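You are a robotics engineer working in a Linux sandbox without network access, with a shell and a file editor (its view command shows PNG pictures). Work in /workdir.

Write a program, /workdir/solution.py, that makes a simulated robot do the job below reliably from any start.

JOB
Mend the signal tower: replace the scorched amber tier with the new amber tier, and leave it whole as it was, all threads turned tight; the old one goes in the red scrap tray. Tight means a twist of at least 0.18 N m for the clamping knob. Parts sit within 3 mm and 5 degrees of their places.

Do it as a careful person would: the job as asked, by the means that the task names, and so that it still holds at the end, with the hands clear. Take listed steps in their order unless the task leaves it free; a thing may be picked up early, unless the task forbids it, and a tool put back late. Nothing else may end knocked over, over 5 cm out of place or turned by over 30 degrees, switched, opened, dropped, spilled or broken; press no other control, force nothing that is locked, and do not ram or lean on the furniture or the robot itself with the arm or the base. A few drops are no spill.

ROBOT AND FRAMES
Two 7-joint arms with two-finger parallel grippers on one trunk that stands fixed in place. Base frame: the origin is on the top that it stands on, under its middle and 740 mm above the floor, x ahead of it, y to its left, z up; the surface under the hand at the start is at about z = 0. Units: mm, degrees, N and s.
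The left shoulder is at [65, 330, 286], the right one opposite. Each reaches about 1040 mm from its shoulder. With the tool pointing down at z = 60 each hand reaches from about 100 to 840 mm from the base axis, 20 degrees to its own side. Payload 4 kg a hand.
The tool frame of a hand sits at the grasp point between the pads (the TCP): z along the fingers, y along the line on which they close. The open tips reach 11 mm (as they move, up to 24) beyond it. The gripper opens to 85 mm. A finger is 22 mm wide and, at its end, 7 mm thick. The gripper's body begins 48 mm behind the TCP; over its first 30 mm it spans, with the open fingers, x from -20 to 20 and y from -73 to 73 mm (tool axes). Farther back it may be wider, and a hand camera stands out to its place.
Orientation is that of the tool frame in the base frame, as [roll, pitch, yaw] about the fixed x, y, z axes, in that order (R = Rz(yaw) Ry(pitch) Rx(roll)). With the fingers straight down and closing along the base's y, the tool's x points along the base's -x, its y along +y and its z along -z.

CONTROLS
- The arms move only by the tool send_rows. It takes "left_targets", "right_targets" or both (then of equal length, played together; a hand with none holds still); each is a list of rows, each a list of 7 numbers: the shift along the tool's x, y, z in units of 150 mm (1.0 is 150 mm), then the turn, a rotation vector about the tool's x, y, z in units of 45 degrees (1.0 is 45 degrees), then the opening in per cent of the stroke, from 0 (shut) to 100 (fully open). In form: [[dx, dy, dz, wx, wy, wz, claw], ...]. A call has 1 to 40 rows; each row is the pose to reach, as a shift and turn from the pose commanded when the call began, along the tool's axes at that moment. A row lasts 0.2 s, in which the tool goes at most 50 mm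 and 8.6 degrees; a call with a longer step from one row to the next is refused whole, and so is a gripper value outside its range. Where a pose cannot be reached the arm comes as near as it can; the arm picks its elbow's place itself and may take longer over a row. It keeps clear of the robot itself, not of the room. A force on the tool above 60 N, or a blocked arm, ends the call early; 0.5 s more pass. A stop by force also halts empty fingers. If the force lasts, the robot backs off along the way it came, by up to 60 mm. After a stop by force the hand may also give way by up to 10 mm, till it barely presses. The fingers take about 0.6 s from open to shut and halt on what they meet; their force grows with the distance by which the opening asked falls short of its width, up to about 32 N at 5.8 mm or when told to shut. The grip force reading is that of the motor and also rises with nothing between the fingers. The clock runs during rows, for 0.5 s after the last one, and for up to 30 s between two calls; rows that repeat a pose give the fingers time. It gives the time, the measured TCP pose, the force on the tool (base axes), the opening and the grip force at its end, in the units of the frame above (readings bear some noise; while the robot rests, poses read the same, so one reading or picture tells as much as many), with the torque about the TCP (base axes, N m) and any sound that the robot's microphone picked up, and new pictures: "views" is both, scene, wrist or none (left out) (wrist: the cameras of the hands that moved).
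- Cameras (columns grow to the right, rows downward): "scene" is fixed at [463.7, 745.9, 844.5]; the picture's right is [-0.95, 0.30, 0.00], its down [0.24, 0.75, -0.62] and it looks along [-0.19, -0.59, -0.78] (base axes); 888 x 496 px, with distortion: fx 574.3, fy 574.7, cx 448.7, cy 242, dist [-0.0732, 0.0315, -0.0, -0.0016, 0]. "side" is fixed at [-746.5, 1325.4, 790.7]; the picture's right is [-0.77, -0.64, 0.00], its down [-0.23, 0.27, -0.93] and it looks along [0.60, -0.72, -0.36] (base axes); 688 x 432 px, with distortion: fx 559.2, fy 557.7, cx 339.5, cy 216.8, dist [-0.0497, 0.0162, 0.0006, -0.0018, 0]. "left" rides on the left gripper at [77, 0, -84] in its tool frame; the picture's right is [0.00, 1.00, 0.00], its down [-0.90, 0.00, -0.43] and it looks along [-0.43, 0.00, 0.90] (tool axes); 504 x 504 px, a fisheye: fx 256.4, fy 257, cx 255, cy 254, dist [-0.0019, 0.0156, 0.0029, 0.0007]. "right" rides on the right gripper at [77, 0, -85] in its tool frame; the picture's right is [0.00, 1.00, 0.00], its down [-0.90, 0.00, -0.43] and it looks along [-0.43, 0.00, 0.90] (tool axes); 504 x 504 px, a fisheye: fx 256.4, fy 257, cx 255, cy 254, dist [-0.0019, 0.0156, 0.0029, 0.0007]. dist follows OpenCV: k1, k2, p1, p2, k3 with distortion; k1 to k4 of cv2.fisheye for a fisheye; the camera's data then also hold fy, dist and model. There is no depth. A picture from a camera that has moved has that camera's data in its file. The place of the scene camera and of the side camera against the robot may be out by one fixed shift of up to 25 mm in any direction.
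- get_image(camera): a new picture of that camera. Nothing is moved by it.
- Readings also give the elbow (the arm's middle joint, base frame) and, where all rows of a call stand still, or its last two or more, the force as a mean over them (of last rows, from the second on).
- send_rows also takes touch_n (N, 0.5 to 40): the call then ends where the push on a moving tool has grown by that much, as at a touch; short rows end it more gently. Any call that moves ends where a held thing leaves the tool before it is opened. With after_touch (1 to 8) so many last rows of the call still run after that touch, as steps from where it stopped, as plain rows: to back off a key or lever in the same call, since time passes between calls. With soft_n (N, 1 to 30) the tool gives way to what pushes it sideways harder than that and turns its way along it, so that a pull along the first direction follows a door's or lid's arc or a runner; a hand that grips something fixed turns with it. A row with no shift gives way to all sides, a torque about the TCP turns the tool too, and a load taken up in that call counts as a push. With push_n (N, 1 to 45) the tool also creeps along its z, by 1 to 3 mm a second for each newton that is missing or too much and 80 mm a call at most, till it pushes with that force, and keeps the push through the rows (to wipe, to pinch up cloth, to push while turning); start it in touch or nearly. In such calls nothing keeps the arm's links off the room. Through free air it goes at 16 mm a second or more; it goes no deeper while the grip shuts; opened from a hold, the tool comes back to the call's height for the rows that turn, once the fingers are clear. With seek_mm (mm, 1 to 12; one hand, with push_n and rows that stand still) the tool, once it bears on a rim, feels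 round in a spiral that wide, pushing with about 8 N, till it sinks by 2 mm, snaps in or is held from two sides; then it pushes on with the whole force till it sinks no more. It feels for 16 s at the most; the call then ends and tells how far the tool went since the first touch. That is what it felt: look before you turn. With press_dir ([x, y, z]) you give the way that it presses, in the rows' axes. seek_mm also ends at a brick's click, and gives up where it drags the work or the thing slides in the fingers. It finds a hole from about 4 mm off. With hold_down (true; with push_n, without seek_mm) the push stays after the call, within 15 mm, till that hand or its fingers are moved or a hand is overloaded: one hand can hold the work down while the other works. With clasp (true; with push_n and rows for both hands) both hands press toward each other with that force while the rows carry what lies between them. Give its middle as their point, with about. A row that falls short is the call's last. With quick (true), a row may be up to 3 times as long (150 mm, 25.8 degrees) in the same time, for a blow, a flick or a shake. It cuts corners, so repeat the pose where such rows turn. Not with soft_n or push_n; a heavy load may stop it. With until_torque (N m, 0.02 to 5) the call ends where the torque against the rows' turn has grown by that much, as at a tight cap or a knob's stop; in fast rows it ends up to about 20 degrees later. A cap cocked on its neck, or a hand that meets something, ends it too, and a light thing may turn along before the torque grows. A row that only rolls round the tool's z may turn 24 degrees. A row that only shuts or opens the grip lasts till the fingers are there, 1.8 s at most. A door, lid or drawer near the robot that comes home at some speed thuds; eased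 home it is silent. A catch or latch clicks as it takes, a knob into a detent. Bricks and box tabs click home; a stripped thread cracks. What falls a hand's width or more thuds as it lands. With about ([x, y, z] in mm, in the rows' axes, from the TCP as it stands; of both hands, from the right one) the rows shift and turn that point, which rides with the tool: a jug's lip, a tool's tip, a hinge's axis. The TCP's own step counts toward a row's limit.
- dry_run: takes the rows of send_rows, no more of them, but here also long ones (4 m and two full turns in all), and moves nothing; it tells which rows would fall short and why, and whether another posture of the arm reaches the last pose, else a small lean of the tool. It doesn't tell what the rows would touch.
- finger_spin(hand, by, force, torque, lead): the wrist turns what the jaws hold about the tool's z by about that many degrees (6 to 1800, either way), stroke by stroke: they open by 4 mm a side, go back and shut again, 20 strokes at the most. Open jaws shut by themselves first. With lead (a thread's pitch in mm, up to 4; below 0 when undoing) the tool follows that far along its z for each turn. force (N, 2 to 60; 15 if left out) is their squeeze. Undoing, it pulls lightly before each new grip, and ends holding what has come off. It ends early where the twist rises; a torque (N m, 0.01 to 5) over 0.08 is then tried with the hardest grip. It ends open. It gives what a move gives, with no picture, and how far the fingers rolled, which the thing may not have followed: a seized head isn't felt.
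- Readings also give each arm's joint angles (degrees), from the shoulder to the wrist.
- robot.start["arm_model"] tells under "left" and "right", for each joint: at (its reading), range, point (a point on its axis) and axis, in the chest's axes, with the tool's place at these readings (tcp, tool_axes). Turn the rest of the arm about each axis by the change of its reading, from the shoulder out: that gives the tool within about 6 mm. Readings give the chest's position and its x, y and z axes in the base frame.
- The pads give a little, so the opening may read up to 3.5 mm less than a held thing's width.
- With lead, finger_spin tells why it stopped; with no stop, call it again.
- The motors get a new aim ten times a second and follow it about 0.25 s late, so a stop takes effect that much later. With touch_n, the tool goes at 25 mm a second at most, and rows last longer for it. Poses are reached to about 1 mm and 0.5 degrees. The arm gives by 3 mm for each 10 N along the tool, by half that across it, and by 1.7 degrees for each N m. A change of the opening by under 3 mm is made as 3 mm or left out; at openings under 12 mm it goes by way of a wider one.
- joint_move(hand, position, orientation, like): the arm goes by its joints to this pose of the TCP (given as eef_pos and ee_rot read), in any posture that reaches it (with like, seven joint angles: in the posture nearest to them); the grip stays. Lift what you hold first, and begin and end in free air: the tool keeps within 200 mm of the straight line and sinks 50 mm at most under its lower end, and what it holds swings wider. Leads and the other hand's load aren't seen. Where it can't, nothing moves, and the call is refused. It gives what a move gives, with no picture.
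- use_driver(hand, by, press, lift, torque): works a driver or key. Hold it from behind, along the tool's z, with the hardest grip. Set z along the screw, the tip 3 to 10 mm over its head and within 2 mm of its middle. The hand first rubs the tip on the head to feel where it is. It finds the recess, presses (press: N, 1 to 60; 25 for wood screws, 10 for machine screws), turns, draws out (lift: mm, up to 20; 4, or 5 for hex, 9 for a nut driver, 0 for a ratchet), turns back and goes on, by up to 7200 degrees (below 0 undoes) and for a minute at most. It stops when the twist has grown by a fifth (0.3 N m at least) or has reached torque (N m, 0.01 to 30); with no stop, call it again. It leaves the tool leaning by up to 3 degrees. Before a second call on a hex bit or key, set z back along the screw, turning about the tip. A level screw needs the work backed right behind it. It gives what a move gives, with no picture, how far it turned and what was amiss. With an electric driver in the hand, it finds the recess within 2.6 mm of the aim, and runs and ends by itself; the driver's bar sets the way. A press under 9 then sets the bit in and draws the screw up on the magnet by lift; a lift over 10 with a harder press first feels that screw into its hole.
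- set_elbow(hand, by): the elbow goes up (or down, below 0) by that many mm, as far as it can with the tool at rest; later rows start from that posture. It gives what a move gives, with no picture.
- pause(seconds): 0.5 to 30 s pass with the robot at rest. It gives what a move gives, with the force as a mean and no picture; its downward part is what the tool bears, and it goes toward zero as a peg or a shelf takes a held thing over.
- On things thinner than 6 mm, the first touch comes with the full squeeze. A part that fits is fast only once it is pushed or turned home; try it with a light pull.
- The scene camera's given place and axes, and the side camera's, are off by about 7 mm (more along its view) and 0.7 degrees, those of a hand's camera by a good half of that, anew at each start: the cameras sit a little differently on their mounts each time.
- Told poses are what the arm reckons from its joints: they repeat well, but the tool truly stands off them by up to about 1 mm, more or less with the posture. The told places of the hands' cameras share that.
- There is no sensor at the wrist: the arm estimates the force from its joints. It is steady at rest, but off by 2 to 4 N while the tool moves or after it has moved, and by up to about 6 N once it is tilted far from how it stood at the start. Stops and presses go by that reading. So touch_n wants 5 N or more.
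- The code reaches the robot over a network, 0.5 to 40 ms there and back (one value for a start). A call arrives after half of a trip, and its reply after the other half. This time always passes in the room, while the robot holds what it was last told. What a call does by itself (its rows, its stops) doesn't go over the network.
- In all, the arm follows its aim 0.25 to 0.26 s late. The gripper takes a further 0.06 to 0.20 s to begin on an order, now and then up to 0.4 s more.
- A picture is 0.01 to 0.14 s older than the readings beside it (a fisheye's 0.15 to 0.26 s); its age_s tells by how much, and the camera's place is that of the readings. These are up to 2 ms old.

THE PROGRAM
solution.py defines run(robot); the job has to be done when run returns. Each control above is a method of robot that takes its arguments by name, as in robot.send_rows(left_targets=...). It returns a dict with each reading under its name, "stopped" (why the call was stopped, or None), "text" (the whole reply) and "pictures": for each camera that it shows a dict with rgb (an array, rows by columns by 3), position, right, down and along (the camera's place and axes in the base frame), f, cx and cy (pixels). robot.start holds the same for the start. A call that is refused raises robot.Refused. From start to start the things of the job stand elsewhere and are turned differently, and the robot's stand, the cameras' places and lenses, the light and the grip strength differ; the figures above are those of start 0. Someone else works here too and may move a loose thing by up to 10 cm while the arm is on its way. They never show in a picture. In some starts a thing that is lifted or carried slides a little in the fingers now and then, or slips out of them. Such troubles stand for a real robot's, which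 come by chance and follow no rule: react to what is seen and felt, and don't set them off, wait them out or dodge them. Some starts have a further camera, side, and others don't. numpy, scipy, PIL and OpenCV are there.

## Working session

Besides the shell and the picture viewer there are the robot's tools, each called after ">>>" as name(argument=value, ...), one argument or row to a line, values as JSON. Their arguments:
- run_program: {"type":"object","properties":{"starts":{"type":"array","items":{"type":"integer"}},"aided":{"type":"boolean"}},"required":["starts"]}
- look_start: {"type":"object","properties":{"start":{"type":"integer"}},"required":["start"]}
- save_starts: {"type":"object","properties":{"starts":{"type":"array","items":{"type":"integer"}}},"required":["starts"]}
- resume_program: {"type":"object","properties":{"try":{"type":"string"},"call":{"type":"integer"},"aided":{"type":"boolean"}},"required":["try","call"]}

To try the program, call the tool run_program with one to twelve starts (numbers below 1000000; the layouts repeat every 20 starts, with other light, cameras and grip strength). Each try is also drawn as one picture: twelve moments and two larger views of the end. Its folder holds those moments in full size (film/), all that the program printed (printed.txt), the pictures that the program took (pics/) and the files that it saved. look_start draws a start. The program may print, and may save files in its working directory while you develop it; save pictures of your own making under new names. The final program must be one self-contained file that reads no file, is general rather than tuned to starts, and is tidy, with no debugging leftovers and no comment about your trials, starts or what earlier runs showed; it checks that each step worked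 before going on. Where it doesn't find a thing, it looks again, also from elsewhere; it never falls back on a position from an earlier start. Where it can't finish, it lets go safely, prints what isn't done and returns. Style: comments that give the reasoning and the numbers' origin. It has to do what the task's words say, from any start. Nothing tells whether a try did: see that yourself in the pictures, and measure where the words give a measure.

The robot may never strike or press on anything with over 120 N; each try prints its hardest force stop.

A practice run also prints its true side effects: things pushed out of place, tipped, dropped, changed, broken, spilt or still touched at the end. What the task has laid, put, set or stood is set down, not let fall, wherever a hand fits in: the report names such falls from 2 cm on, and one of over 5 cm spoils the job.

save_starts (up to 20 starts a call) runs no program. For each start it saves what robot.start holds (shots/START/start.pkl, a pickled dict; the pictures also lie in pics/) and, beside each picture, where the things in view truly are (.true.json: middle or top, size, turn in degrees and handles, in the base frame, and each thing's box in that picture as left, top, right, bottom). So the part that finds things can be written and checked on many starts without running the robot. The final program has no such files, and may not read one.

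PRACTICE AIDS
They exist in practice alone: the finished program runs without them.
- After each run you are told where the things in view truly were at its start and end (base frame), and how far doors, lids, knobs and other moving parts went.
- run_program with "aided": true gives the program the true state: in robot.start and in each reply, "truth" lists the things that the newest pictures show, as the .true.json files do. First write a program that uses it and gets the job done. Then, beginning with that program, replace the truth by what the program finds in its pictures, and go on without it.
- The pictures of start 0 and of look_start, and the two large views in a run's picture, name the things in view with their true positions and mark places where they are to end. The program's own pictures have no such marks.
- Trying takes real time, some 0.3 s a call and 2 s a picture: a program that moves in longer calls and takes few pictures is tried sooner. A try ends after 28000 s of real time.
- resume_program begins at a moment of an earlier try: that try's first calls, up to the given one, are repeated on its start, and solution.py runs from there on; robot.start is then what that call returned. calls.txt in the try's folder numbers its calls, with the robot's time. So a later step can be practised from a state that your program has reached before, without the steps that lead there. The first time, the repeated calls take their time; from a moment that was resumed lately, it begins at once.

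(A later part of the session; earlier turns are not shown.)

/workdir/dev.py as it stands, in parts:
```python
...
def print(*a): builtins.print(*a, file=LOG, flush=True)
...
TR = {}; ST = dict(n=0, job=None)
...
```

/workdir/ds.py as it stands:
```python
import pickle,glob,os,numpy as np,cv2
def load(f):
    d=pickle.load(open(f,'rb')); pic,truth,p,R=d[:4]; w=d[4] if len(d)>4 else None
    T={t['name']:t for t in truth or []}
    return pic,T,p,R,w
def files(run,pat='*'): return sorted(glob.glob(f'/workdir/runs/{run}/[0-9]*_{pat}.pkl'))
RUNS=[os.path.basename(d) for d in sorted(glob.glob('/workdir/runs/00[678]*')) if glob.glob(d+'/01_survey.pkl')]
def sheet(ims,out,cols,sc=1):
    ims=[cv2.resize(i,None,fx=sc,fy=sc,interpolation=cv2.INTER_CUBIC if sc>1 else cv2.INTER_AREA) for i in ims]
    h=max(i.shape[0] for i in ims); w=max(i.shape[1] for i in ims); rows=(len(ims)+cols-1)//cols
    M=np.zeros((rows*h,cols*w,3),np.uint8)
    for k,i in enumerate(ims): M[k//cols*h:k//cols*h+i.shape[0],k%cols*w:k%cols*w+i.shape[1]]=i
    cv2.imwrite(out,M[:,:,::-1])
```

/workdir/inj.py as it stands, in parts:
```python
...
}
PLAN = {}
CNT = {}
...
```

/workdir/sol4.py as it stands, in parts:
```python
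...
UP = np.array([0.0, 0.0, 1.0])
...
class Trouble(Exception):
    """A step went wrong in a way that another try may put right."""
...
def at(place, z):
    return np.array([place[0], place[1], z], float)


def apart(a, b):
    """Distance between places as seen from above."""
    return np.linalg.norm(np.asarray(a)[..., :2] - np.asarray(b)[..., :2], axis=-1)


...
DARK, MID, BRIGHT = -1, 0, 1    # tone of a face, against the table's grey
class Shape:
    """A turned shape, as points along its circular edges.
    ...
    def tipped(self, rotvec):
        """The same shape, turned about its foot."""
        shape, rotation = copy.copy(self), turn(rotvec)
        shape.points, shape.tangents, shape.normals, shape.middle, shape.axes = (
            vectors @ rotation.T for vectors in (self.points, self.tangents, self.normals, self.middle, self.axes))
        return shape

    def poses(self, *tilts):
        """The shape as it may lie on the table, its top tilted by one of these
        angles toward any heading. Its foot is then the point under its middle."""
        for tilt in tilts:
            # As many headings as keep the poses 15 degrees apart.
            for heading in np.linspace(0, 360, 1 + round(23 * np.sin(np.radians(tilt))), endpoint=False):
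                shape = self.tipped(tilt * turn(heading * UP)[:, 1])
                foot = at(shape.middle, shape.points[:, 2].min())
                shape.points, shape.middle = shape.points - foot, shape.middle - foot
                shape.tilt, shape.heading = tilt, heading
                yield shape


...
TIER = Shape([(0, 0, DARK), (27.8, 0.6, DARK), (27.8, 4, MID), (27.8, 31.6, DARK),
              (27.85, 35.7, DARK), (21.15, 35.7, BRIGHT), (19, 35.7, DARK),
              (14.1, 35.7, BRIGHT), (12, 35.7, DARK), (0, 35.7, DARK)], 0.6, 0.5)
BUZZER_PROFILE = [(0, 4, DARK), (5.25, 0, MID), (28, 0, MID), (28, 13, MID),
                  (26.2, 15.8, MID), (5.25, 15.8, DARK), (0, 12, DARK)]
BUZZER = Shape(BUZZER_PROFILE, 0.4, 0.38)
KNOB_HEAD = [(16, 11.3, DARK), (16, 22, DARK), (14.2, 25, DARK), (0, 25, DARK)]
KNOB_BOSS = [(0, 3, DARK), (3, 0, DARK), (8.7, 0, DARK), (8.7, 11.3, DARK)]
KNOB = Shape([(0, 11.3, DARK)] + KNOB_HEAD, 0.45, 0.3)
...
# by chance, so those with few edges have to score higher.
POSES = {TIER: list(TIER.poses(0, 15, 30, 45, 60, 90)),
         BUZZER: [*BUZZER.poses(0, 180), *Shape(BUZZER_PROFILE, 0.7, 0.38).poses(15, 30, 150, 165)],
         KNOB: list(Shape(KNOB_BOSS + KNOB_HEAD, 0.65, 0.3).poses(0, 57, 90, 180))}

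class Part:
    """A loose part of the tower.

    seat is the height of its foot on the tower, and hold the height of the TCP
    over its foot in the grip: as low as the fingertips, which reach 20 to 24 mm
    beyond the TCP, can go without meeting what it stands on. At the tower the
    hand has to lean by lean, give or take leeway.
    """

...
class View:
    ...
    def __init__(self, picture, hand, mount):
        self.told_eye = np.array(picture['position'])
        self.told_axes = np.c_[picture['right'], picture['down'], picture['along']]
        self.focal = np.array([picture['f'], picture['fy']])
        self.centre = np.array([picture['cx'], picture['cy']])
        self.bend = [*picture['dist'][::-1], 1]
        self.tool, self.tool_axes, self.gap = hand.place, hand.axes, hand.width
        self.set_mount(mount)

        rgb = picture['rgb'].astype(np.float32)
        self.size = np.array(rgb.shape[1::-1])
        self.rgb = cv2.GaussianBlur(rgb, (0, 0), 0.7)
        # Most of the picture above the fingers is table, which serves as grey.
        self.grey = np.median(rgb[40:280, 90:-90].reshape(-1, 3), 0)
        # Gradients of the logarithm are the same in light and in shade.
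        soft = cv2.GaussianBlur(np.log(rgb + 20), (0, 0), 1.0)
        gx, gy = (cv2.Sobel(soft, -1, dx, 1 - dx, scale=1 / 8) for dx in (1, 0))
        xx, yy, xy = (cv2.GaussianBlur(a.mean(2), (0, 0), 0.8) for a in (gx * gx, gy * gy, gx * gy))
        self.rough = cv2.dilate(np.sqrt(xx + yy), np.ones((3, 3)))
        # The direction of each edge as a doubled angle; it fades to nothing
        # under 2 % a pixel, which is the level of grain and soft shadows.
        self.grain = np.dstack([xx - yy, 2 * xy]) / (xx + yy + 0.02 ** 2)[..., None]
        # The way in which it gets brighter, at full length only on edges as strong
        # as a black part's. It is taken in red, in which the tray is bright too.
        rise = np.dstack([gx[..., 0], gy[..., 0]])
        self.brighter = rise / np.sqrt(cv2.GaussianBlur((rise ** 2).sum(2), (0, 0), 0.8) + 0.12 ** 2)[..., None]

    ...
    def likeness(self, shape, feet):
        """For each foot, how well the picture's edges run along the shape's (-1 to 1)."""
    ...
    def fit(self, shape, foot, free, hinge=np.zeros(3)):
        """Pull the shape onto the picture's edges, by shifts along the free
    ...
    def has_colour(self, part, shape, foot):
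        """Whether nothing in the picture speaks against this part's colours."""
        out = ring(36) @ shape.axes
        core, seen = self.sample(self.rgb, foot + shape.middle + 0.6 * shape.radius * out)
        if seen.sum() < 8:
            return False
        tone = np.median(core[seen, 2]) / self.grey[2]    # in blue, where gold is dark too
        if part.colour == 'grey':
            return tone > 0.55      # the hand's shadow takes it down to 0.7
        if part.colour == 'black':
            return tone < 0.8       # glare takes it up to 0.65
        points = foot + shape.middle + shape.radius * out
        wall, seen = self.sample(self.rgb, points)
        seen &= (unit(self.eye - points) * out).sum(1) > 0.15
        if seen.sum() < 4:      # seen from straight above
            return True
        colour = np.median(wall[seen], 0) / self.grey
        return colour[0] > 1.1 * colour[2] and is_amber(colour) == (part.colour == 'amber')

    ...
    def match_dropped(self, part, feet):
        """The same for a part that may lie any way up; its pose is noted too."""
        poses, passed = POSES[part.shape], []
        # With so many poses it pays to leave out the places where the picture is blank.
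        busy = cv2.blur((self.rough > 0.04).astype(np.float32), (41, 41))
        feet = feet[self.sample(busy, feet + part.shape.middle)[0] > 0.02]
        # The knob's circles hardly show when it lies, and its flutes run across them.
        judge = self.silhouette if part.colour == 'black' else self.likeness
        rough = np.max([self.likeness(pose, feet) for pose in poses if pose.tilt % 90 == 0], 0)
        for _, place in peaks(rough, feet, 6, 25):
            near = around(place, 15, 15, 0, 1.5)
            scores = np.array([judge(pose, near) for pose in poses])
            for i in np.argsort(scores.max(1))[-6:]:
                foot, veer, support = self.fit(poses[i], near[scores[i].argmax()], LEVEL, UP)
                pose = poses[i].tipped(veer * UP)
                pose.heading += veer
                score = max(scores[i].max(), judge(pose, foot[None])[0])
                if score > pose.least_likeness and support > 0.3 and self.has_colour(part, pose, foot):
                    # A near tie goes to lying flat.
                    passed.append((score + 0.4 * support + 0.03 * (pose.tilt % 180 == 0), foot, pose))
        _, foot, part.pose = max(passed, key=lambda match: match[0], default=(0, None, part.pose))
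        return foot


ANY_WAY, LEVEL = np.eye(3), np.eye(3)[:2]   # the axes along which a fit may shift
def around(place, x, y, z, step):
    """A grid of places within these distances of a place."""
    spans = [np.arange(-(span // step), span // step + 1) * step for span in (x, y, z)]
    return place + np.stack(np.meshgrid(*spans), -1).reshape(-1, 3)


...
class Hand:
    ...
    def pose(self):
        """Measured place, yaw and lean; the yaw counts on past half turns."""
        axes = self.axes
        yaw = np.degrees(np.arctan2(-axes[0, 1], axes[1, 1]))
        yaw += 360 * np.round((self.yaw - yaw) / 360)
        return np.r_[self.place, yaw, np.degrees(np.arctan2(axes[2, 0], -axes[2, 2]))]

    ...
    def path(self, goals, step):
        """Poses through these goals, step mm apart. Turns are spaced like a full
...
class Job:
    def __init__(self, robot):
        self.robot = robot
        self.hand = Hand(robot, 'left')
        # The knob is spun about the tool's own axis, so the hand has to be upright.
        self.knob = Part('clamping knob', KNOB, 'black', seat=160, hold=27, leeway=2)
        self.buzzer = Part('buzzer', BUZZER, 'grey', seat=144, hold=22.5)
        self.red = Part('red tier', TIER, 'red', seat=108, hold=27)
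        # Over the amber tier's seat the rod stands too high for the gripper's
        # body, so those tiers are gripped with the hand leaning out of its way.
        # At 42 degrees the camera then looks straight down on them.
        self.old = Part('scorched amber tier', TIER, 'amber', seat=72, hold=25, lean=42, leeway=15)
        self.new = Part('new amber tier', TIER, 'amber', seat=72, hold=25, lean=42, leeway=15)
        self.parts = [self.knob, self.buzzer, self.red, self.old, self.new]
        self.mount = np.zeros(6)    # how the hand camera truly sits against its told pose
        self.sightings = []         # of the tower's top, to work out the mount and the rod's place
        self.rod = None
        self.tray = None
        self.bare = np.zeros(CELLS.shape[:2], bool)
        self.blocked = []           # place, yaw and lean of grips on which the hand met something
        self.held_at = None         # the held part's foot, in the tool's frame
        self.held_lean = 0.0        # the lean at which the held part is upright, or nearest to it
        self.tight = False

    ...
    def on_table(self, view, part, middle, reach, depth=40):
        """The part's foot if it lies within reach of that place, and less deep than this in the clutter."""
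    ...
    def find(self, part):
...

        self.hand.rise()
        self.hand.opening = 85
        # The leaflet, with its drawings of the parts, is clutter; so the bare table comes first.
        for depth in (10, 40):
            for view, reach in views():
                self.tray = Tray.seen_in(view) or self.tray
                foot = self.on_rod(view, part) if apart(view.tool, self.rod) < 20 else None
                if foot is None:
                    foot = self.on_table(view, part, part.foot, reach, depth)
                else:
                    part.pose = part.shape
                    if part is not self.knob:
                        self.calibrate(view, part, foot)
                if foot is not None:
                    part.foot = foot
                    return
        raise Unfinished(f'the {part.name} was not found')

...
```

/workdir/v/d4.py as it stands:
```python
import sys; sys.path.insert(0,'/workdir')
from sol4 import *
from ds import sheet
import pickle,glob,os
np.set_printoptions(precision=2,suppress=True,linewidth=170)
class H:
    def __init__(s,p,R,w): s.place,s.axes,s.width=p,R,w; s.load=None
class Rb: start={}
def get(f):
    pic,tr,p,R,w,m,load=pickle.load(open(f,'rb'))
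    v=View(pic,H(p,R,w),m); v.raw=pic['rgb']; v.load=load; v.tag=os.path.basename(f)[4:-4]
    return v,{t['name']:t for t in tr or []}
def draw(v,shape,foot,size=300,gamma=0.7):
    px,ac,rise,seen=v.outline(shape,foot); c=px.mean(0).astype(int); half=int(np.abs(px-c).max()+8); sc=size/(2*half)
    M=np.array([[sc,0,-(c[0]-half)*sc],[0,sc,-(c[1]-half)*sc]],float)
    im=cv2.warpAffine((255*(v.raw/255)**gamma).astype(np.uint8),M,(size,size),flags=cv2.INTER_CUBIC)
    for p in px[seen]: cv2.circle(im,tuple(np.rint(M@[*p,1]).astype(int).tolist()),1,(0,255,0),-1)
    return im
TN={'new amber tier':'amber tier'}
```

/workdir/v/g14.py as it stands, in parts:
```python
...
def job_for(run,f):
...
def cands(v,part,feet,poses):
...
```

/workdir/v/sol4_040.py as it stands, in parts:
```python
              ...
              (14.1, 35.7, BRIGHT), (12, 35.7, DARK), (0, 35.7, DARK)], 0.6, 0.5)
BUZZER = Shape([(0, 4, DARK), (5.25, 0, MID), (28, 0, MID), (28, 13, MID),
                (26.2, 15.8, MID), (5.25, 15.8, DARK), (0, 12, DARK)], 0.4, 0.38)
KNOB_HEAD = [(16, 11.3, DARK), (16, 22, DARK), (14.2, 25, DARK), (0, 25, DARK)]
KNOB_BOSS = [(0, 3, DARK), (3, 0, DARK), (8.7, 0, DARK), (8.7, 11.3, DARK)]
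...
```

```bash
cd /workdir && python3 - <<'E'
s=open('sol4.py').read()
def rep(a,b):
    global s
    assert s.count(a)==1,(s.count(a),a)
    s=s.replace(a,b)
rep("""        colour = np.median(wall[seen], 0) / self.grey
""","""        colour = wall[seen].mean(0) / self.grey     # scorch marks and glare dull it, but keep the hue
""")
rep("def poses(self, *tilts):","def poses(self, tilts, least_likeness):")
rep("                shape.tilt, shape.heading = tilt, heading\n","                shape.tilt, shape.heading, shape.least_likeness = tilt, heading, least_likeness\n")
rep("""BUZZER_PROFILE = [(0, 4, DARK), (5.25, 0, MID), (28, 0, MID), (28, 13, MID),
                  (26.2, 15.8, MID), (5.25, 15.8, DARK), (0, 12, DARK)]
BUZZER = Shape(BUZZER_PROFILE, 0.4, 0.38)
""","""BUZZER = Shape([(0, 4, DARK), (5.25, 0, MID), (28, 0, MID), (28, 13, MID),
                (26.2, 15.8, MID), (5.25, 15.8, DARK), (0, 12, DARK)], 0.4, 0.38)
""")
i=s.index("POSES = {"); j=s.index("class Part:")
s=s[:i]+"""POSES = {TIER: [*TIER.poses((0, 15, 30, 45, 60), 0.6), *TIER.poses((75, 90), 0.52)],
         BUZZER: [*BUZZER.poses((0, 180), 0.4), *BUZZER.poses((15, 30, 150, 165), 0.7)],
         KNOB: [*Shape(KNOB_BOSS + KNOB_HEAD, 0.45, 0.3).poses((0, 57, 90, 180), 0.65)]}


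"""+s[j:]
rep("""                if foot is None:
                    raise Trouble('it is no longer where it was')
""","""                if foot is None:
                    self.blocked.append((part.foot, (yaw, lean)))   # another side may show it better
                    raise Trouble('it is not seen where it was')
""")
rep("self.blocked = []           # place, yaw and lean of grips on which the hand met something","self.blocked = []           # place, yaw and lean of the grips that failed")
open('sol4.py','w').write(s)
E
cd v; cat > g20.py <<'E'
from d4 import *
import sol4,time,random,re
from multiprocessing import Pool
cv2.setNumThreads(1)
exec(open('g14.py').read().split('def job_for')[1].split('def one')[0].join(['def job_for','']))
def one(a):
    f,name=a
    run=os.path.dirname(f); J,TR=job_for(run,f); v,tr=get(f); p=[p for p in J.parts if p.name==name][0]; t=TR[TN.get(name,name)]
    got=[]; t0=time.process_time()
    v.match_dropped=lambda part,feet: got.extend(cands(v,part,feet,POSES[TIER]))
    p.dropped=True; p.foot=at(t['centre'],0)
    J.on_table(v,p,v.tool,18 if 'reach' in f else 450,10)
    c=t['centre']
    T=[g for g in got if apart(g[3:5],c)<10]; N=[g for g in got if apart(g[3:5],c)>=20]
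    fmt=lambda G: 'none' if not G else '%d s%.2f u%.2f (%.0f,%.0f) n%d'%max(G,key=lambda g:g[1]+.4*g[2])
    print(f[23:34],name[:6],'tilt',t['tilt'],'z',c[2],'d%.0f h%.0f'%(apart(v.tool,c),v.tool[2]),'| T',fmt(T),'| F',fmt(N),'cpu %.0f'%(time.process_time()-t0),flush=True)
if __name__=='__main__':
    F=[]
    for run,ns,name in (('60401',(42,43,44,45),'red tier'),('60402',(25,26,27,28),'scorched amber tier'),('60405',(3,4,5,6),'red tier'),('60408',(3,5,7,1),'red tier'),('60407',(3,5),'scorched amber tier')):
        F+=[(glob.glob(f'/workdir/runs/041_start{run}/{n:03d}*.pkl')[0],name) for n in ns]
    with Pool(2) as Q: Q.map(one,F,1)
E
time python3 g20.py
```

```text
60401/043_r red ti tilt 76 z 31.0 d10 h97 | T 75 s0.67 u0.78 (403,159) n81 | F none cpu 4
60401/042_v red ti tilt 76 z 31.0 d82 h224 | T 90 s0.73 u0.45 (404,155) n108 | F 90 s0.57 u0.27 (341,372) n223 cpu 44
60401/044_v red ti tilt 76 z 31.0 d3 h225 | T none | F 75 s0.46 u0.27 (407,423) n95 cpu 45
60401/045_v red ti tilt 76 z 31.0 d82 h265 | T 75 s0.73 u0.65 (402,161) n221 | F 90 s0.60 u0.31 (398,373) n223 cpu 55
60402/025_v scorch tilt 90 z 28.0 d31 h226 | T 90 s0.57 u0.70 (376,269) n85 | F none cpu 53
60402/027_v scorch tilt 90 z 28.0 d89 h265 | T 90 s0.83 u0.57 (376,270) n110 | F none cpu 56
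60402/026_v scorch tilt 90 z 28.0 d89 h265 | T 90 s0.57 u0.58 (370,269) n84 | F 90 s0.46 u0.38 (352,272) n85 cpu 58
60402/028_r scorch tilt 90 z 28.0 d7 h96 | T none | F none cpu 7
60405/003_s red ti tilt 0 z 126.0 d6 h225 | T none | F 90 s0.53 u0.26 (395,322) n220 cpu 41
60405/004_s red ti tilt 0 z 126.0 d82 h226 | T none | F 90 s0.41 u0.26 (370,315) n110 cpu 46
60405/005_s red ti tilt 0 z 126.0 d78 h224 | T none | F none cpu 48
60405/006_s red ti tilt 0 z 126.0 d1 h226 | T none | F 75 s0.57 u0.26 (312,374) n85 cpu 42
60408/003_s red ti tilt 0 z 126.0 d5 h226 | T none | F none cpu 41
60408/005_s red ti tilt 0 z 126.0 d80 h225 | T none | F 90 s0.54 u0.25 (328,486) n110 cpu 45
60408/007_s red ti tilt 0 z 126.0 d1 h225 | T none | F none cpu 46
60408/001_l red ti tilt 0 z 126.0 d112 h380 | T none | F none cpu 65
60407/003_s scorch tilt 0 z 90.0 d4 h225 | T none | F none cpu 40
60407/005_s scorch tilt 0 z 90.0 d79 h225 | T none | F none cpu 43
real	6m50.549s
user	12m28.659s
sys	0m32.059s
```

```bash
cd /workdir/v && python3 - <<'E'
from d4 import *
for f in sorted(glob.glob('/workdir/runs/041_start60402/0[23]*.pkl'))+sorted(glob.glob('/workdir/runs/040_start60310/01[0-3]*.pkl')):
    v,tr=get(f); a=v.raw.astype(np.float32)[40:280,90:-90].reshape(-1,3)
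    m=a[:,0]<=1.5*a[:,1]
    print(f[-24:],v.grey,np.median(a[m],0),m.mean().round(2))
E
```

```text
rt60402/020_set_down.pkl [123. 126. 124.] [123. 127. 125.] 0.97
rt60402/021_set_down.pkl [108. 110. 107.] [108. 110. 108.] 0.98
start60402/022_views.pkl [108. 110. 109.] [108. 110. 109.] 1.0
start60402/023_views.pkl [113. 112. 105.] [114. 118. 114.] 0.86
0402/024_reach_tower.pkl [113. 112. 109.] [114. 118. 116.] 0.8
start60402/025_views.pkl [115. 119. 117.] [115. 119. 117.] 1.0
start60402/026_views.pkl [131. 131. 129.] [132. 135. 133.] 0.88
start60402/027_views.pkl [109. 112. 110.] [109. 112. 110.] 0.97
0402/028_reach_table.pkl [97. 52. 48.] [103. 102. 100.] 0.39
start60402/029_views.pkl [109. 111. 109.] [111. 114. 112.] 0.9
0402/030_reach_table.pkl [100.  56.  51.] [105. 105. 102.] 0.41
start60402/031_views.pkl [114. 116. 114.] [116. 119. 116.] 0.91
0402/032_reach_table.pkl [105.  57.  53.] [110. 110. 107.] 0.4
start60402/033_views.pkl [118. 120. 117.] [120. 123. 120.] 0.9
0402/034_reach_table.pkl [97. 54. 50.] [101. 101.  98.] 0.41
start60402/035_views.pkl [114. 116. 114.] [116. 119. 117.] 0.9
0402/036_reach_table.pkl [93. 51. 47.] [98. 98. 95.] 0.4
start60402/037_views.pkl [103. 104. 101.] [105. 107. 105.] 0.93
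0402/038_reach_table.pkl [105. 108. 107.] [106. 109. 107.] 0.99
start60402/039_scrap.pkl [107. 105.  97.] [107. 112. 108.] 0.85
start60310/010_views.pkl [131. 126. 115.] [132. 130. 119.] 0.83
start60310/011_views.pkl [134. 130. 119.] [137. 134. 122.] 0.89
start60310/012_views.pkl [149. 146. 133.] [150. 146. 134.] 0.97
0310/013_reach_table.pkl [116. 107.  97.] [118. 115. 106.] 0.66
```

```bash
cd /workdir && python3 - <<'E'
s=open('sol4.py').read()
def rep(a,b):
    global s
    assert s.count(a)==1,(s.count(a),a)
    s=s.replace(a,b)
rep("""        # Most of the picture above the fingers is table, which serves as grey.
        self.grey = np.median(rgb[40:280, 90:-90].reshape(-1, 3), 0)
""","""        # The red tray apart, most of the picture above the fingers is table, which serves as grey.
        above = rgb[40:280, 90:-90]
        self.grey = np.median(above[above[..., 0] <= 1.5 * above[..., 1]], 0)
""")
rep("""                if score > pose.least_likeness and support > 0.3 and self.has_colour(part, pose, foot):
""","""                # The tilt is not fitted, so fewer edge points are met than on an upright part.
                if (score > pose.least_likeness and support > 0.8 * pose.least_support
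                        and self.has_colour(part, pose, foot)):
""")
rep("Shape(KNOB_BOSS + KNOB_HEAD, 0.45, 0.3).poses","Shape(KNOB_BOSS + KNOB_HEAD, 0.45, 0.37).poses")
open('sol4.py','w').write(s)
E
cd v; python3 g19.py | head -8; time python3 g13.py 10 '/workdir/runs/03[789]*/*.pkl' '/workdir/runs/04*/*.pkl' | cut -c1-400
```

```text
1285
('amber tier', False) n, median right/wrong, mean right/wrong [517 484   0 491   1]
('red tier', False) n, median right/wrong, mean right/wrong [410 406   3 406   3]
('scorched amber tier', False) n, median right/wrong, mean right/wrong [244 240   2 243   1]
('red tier', True) n, median right/wrong, mean right/wrong [9 9 0 9 0]
('scorched amber tier', True) n, median right/wrong, mean right/wrong [33 26  7 33  0]
('amber tier', True) n, median right/wrong, mean right/wrong [2 2 0 2 0]
worse amber tier False 039_start60207/008_views.pkl
('clampi', 0, 83, None, 1.5, '037_start60005/040_reach_table.pkl')
('clampi', 0, 22, None, 1.8, '037_start60005/041_reach_table.pkl')
('clampi', 90, 225, (57, 4.3), 1.2, '039_start60203/055_views.pkl')
('clampi', 90, 88, None, 1.5, '041_start60400/024_reach_table.pkl')
('clampi', 90, 225, (57, 5.1), 1.2, '038_start60103/058_views.pkl')
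('clampi', 90, 225, (0, 1.9), 1.2, '041_start60400/027_views.pkl')
('buzzer', 90, 225, None, 2.3, '040_start60308/015_views.pkl')
('buzzer', 90, 225, None, 1.8, '040_start60305/023_views.pkl')
('buzzer', 90, 225, None, 2.0, '037_start60009/047_views.pkl')
('scorch', 4, 102, None, 9.8, '040_start60311/035_reach_table.pkl')
('scorch', 4, 225, None, 13.0, '040_start60311/055_views.pkl')
('red ti', 76, 97, (75, 2.1), 10.0, '041_start60401/052_reach_table.pkl')
('red ti', 9, 93, (15, 2.3), 13.0, '040_start60301/027_reach_table.pkl')
('scorch', 4, 98, None, 10.0, '040_start60311/047_reach_table.pkl')
('new am', 9, 86, (15, 2.0), 7.2, '041_start60404/040_reach_table.pkl')
('scorch', 4, 225, None, 13.4, '040_start60311/053_views.pkl')
('new am', 9, 225, (15, 2.2), 9.7, '040_start60304/056_views.pkl')
('red ti', 76, 225, (75, 1.5), 9.8, '041_start60401/053_views.pkl')
('red ti', 76, 226, (75, 1.9), 6.8, '041_start60401/062_views.pkl')
('clampi', 55, 225, (57, 4.3), 1.0, '040_start60305/014_views.pkl')
('clampi', 55, 90, (57, 4.3), 1.2, '040_start60302/058_reach_table.pkl')
('clampi', 55, 90, (57, 4.2), 1.4, '040_start60305/015_reach_table.pkl')
('clampi', 57, 91, (57, 3.0), 1.4, '039_start60207/015_reach_table.pkl')
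('clampi', 55, 225, None, 1.2, '041_start60410/010_views.pkl')
('clampi', 57, 226, (57, 3.6), 1.1, '039_start60207/014_views.pkl')
('buzzer', 9, 82, (0, 1.6), 2.1, '040_start60301/017_reach_table.pkl')
('buzzer', 9, 82, (0, 1.5), 2.0, '040_start60301/018_reach_table.pkl')
('buzzer', 9, 83, (0, 1.5), 2.0, '040_start60303/050_reach_table.pkl')
('buzzer', 9, 225, (180, 1.4), 2.0, '040_start60303/048_views.pkl')
('buzzer', 9, 225, (0, 1.9), 2.7, '040_start60301/015_views.pkl')
('buzzer', 9, 82, (0, 3.2), 2.7, '040_start60303/049_reach_table.pkl')
('buzzer', 9, 83, (0, 1.7), 2.0, '040_start60301/016_reach_table.pkl')
{('clampi', 0): (8, 10), ('buzzer', 0): (10, 10), ('tier', 0): (10, 10), ('clampi', 180): (10, 10), ('clampi', 90): (6, 10), ('tier', 180): (10, 10), ('buzzer', 180): (6, 6), ('buzzer', 90): (0, 3), ('tier', 90): (10, 10), ('tier', 4): (0, 4), ('tier', 76): (3, 3), ('tier', 9): (3, 3), ('clampi', 55): (3, 4), ('clampi', 57): (2, 2), ('buzzer', 9): (6, 7)} cpu 5.400980392156864
real	4m45.479s
user	9m15.314s
sys	0m1.655s
```

```bash
cd /workdir/v && python3 - <<'E'
from d4 import *
J=Job(Rb); p=J.buzzer
ims=[]
for f in ['040_start60303/048_views','040_start60301/015_views','040_start60303/049_reach_table']:
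    v,tr=get('/workdir/runs/'+f+'.pkl'); foot=at(tr['buzzer']['centre'],0)
    poses=POSES[BUZZER]; near=around(foot,9,9,0,1.5)
    sc=np.array([v.likeness(q,near) for q in poses]); out=[]
    for i in np.argsort(-sc.max(1))[:8]:
        ft,veer,sup=v.fit(poses[i],near[sc[i].argmax()],LEVEL,UP); q=poses[i].tipped(veer*UP)
        out.append('%d/%d s%.2f>%.2f u%.2f'%(q.tilt,q.heading,sc[i].max(),v.likeness(q,ft[None])[0],sup))
        if len(out)<3: ims.append(draw(v,q,ft,216))
    print(out)
cv2.imwrite('o.png',np.hstack(ims)[...,::-1])
E
```

```text
['15/257 s0.85>0.85 u0.63', '0/0 s0.85>0.85 u0.62', '180/0 s0.84>0.80 u0.68', '15/102 s0.84>0.83 u0.51', '15/154 s0.83>0.82 u0.54', '15/205 s0.83>0.85 u0.54', '15/308 s0.83>0.83 u0.64', '165/51 s0.82>0.84 u0.46']
['0/0 s0.85>0.83 u0.61', '15/154 s0.84>0.83 u0.62', '15/205 s0.83>0.83 u0.62', '15/102 s0.81>0.79 u0.49', '165/0 s0.80>0.82 u0.67', '180/0 s0.80>0.78 u0.38', '165/308 s0.80>0.78 u0.42', '15/51 s0.77>0.72 u0.48']
['0/0 s0.62>0.59 u0.31', '165/102 s0.61>0.56 u0.39', '15/257 s0.60>0.63 u0.35', '180/0 s0.60>0.58 u0.40', '15/308 s0.58>0.60 u0.37', '15/205 s0.54>0.56 u0.33', '165/51 s0.52>0.52 u0.44', '165/154 s0.52>0.48 u0.43']
```

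View /workdir/v/o.png

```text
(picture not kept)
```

```bash
cd /workdir && cp sol4.py v/sol4_042.py && diff v/sol4_041.py sol4.py; python3 -c "import sol4; print({k.radius: len(v) for k, v in sol4.POSES.items()})"; ls runs | tail -2
```

```text
141c141
<     def poses(self, *tilts):
---
>     def poses(self, tilts, least_likeness):
150c150
<                 shape.tilt, shape.heading = tilt, heading
---
>                 shape.tilt, shape.heading, shape.least_likeness = tilt, heading, least_likeness
161,163c161,162
< BUZZER_PROFILE = [(0, 4, DARK), (5.25, 0, MID), (28, 0, MID), (28, 13, MID),
<                   (26.2, 15.8, MID), (5.25, 15.8, DARK), (0, 12, DARK)]
< BUZZER = Shape(BUZZER_PROFILE, 0.4, 0.38)
---
> BUZZER = Shape([(0, 4, DARK), (5.25, 0, MID), (28, 0, MID), (28, 13, MID),
>                 (26.2, 15.8, MID), (5.25, 15.8, DARK), (0, 12, DARK)], 0.4, 0.38)
171,173c170,172
< POSES = {TIER: list(TIER.poses(0, 15, 30, 45, 60, 90)),
<          BUZZER: [*BUZZER.poses(0, 180), *Shape(BUZZER_PROFILE, 0.7, 0.38).poses(15, 30, 150, 165)],
<          KNOB: list(Shape(KNOB_BOSS + KNOB_HEAD, 0.65, 0.3).poses(0, 57, 90, 180))}
---
> POSES = {TIER: [*TIER.poses((0, 15, 30, 45, 60), 0.6), *TIER.poses((75, 90), 0.52)],
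>          BUZZER: [*BUZZER.poses((0, 180), 0.4), *BUZZER.poses((15, 30, 150, 165), 0.7)],
>          KNOB: [*Shape(KNOB_BOSS + KNOB_HEAD, 0.45, 0.37).poses((0, 57, 90, 180), 0.65)]}
231,232c230,232
<         # Most of the picture above the fingers is table, which serves as grey.
<         self.grey = np.median(rgb[40:280, 90:-90].reshape(-1, 3), 0)
---
>         # The red tray apart, most of the picture above the fingers is table, which serves as grey.
>         above = rgb[40:280, 90:-90]
>         self.grey = np.median(above[above[..., 0] <= 1.5 * above[..., 1]], 0)
380c380
<         colour = np.median(wall[seen], 0) / self.grey
---
>         colour = wall[seen].mean(0) / self.grey     # scorch marks and glare dull it, but keep the hue
410c410,412
<                 if score > pose.least_likeness and support > 0.3 and self.has_colour(part, pose, foot):
---
>                 # The tilt is not fitted, so fewer edge points are met than on an upright part.
>                 if (score > pose.least_likeness and support > 0.8 * pose.least_support
>                         and self.has_colour(part, pose, foot)):
638c640
<         self.blocked = []           # place, yaw and lean of grips on which the hand met something
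---
>         self.blocked = []           # place, yaw and lean of the grips that failed
976c978,979
<                     raise Trouble('it is no longer where it was')
---
>                     self.blocked.append((part.foot, (yaw, lean)))   # another side may show it better
>                     raise Trouble('it is not seen where it was')
{np.float64(27.85): 105, np.float64(28.0): 40, np.float64(16.0): 46}
041_start60410
041_start60411
```

```bash
cd /workdir && python3 - <<'E'
s=open('inj.py').read()
i=s.index(" 60403:"); j=s.index('PLAN = {}')
s=s[:i]+""" 60511: {('drop', 'knob', 0): 'mid', ('drop', 'red', 1): 'lift'},
 60512: {('drop', 'red', 0): 'mid', ('drop', 'buzzer', 1): 'mid'},
 60513: {('drop', 'buzzer', 0): 'mid', ('drop', 'new', 0): 'mid'},
 60514: {('drop', 'old', 0): 'mid', ('drop', 'knob', 1): 'mid'},
 60515: {('drop', 'red', 0): 'end', ('drop', 'red', 2): 'mid'},
 60516: {('drop', 'knob', 0): 'end', ('drop', 'buzzer', 1): 'lift'},
 60517: {('drop', 'old', 0): 'mid', ('drop', 'red', 1): 'mid'},
 60518: {('drop', 'new', 0): 'mid', ('drop', 'knob', 1): 'lift'},
 60519: {('drop', 'buzzer', 0): 'mid', ('drop', 'old', 0): 'end'},
}
"""+s[j:]
open('inj.py','w').write(s)
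E
cat sol4.py dev.py inj.py > solution.py; python3 -c "import solution"; rm -f log.txt
```

```text
(no output)
```

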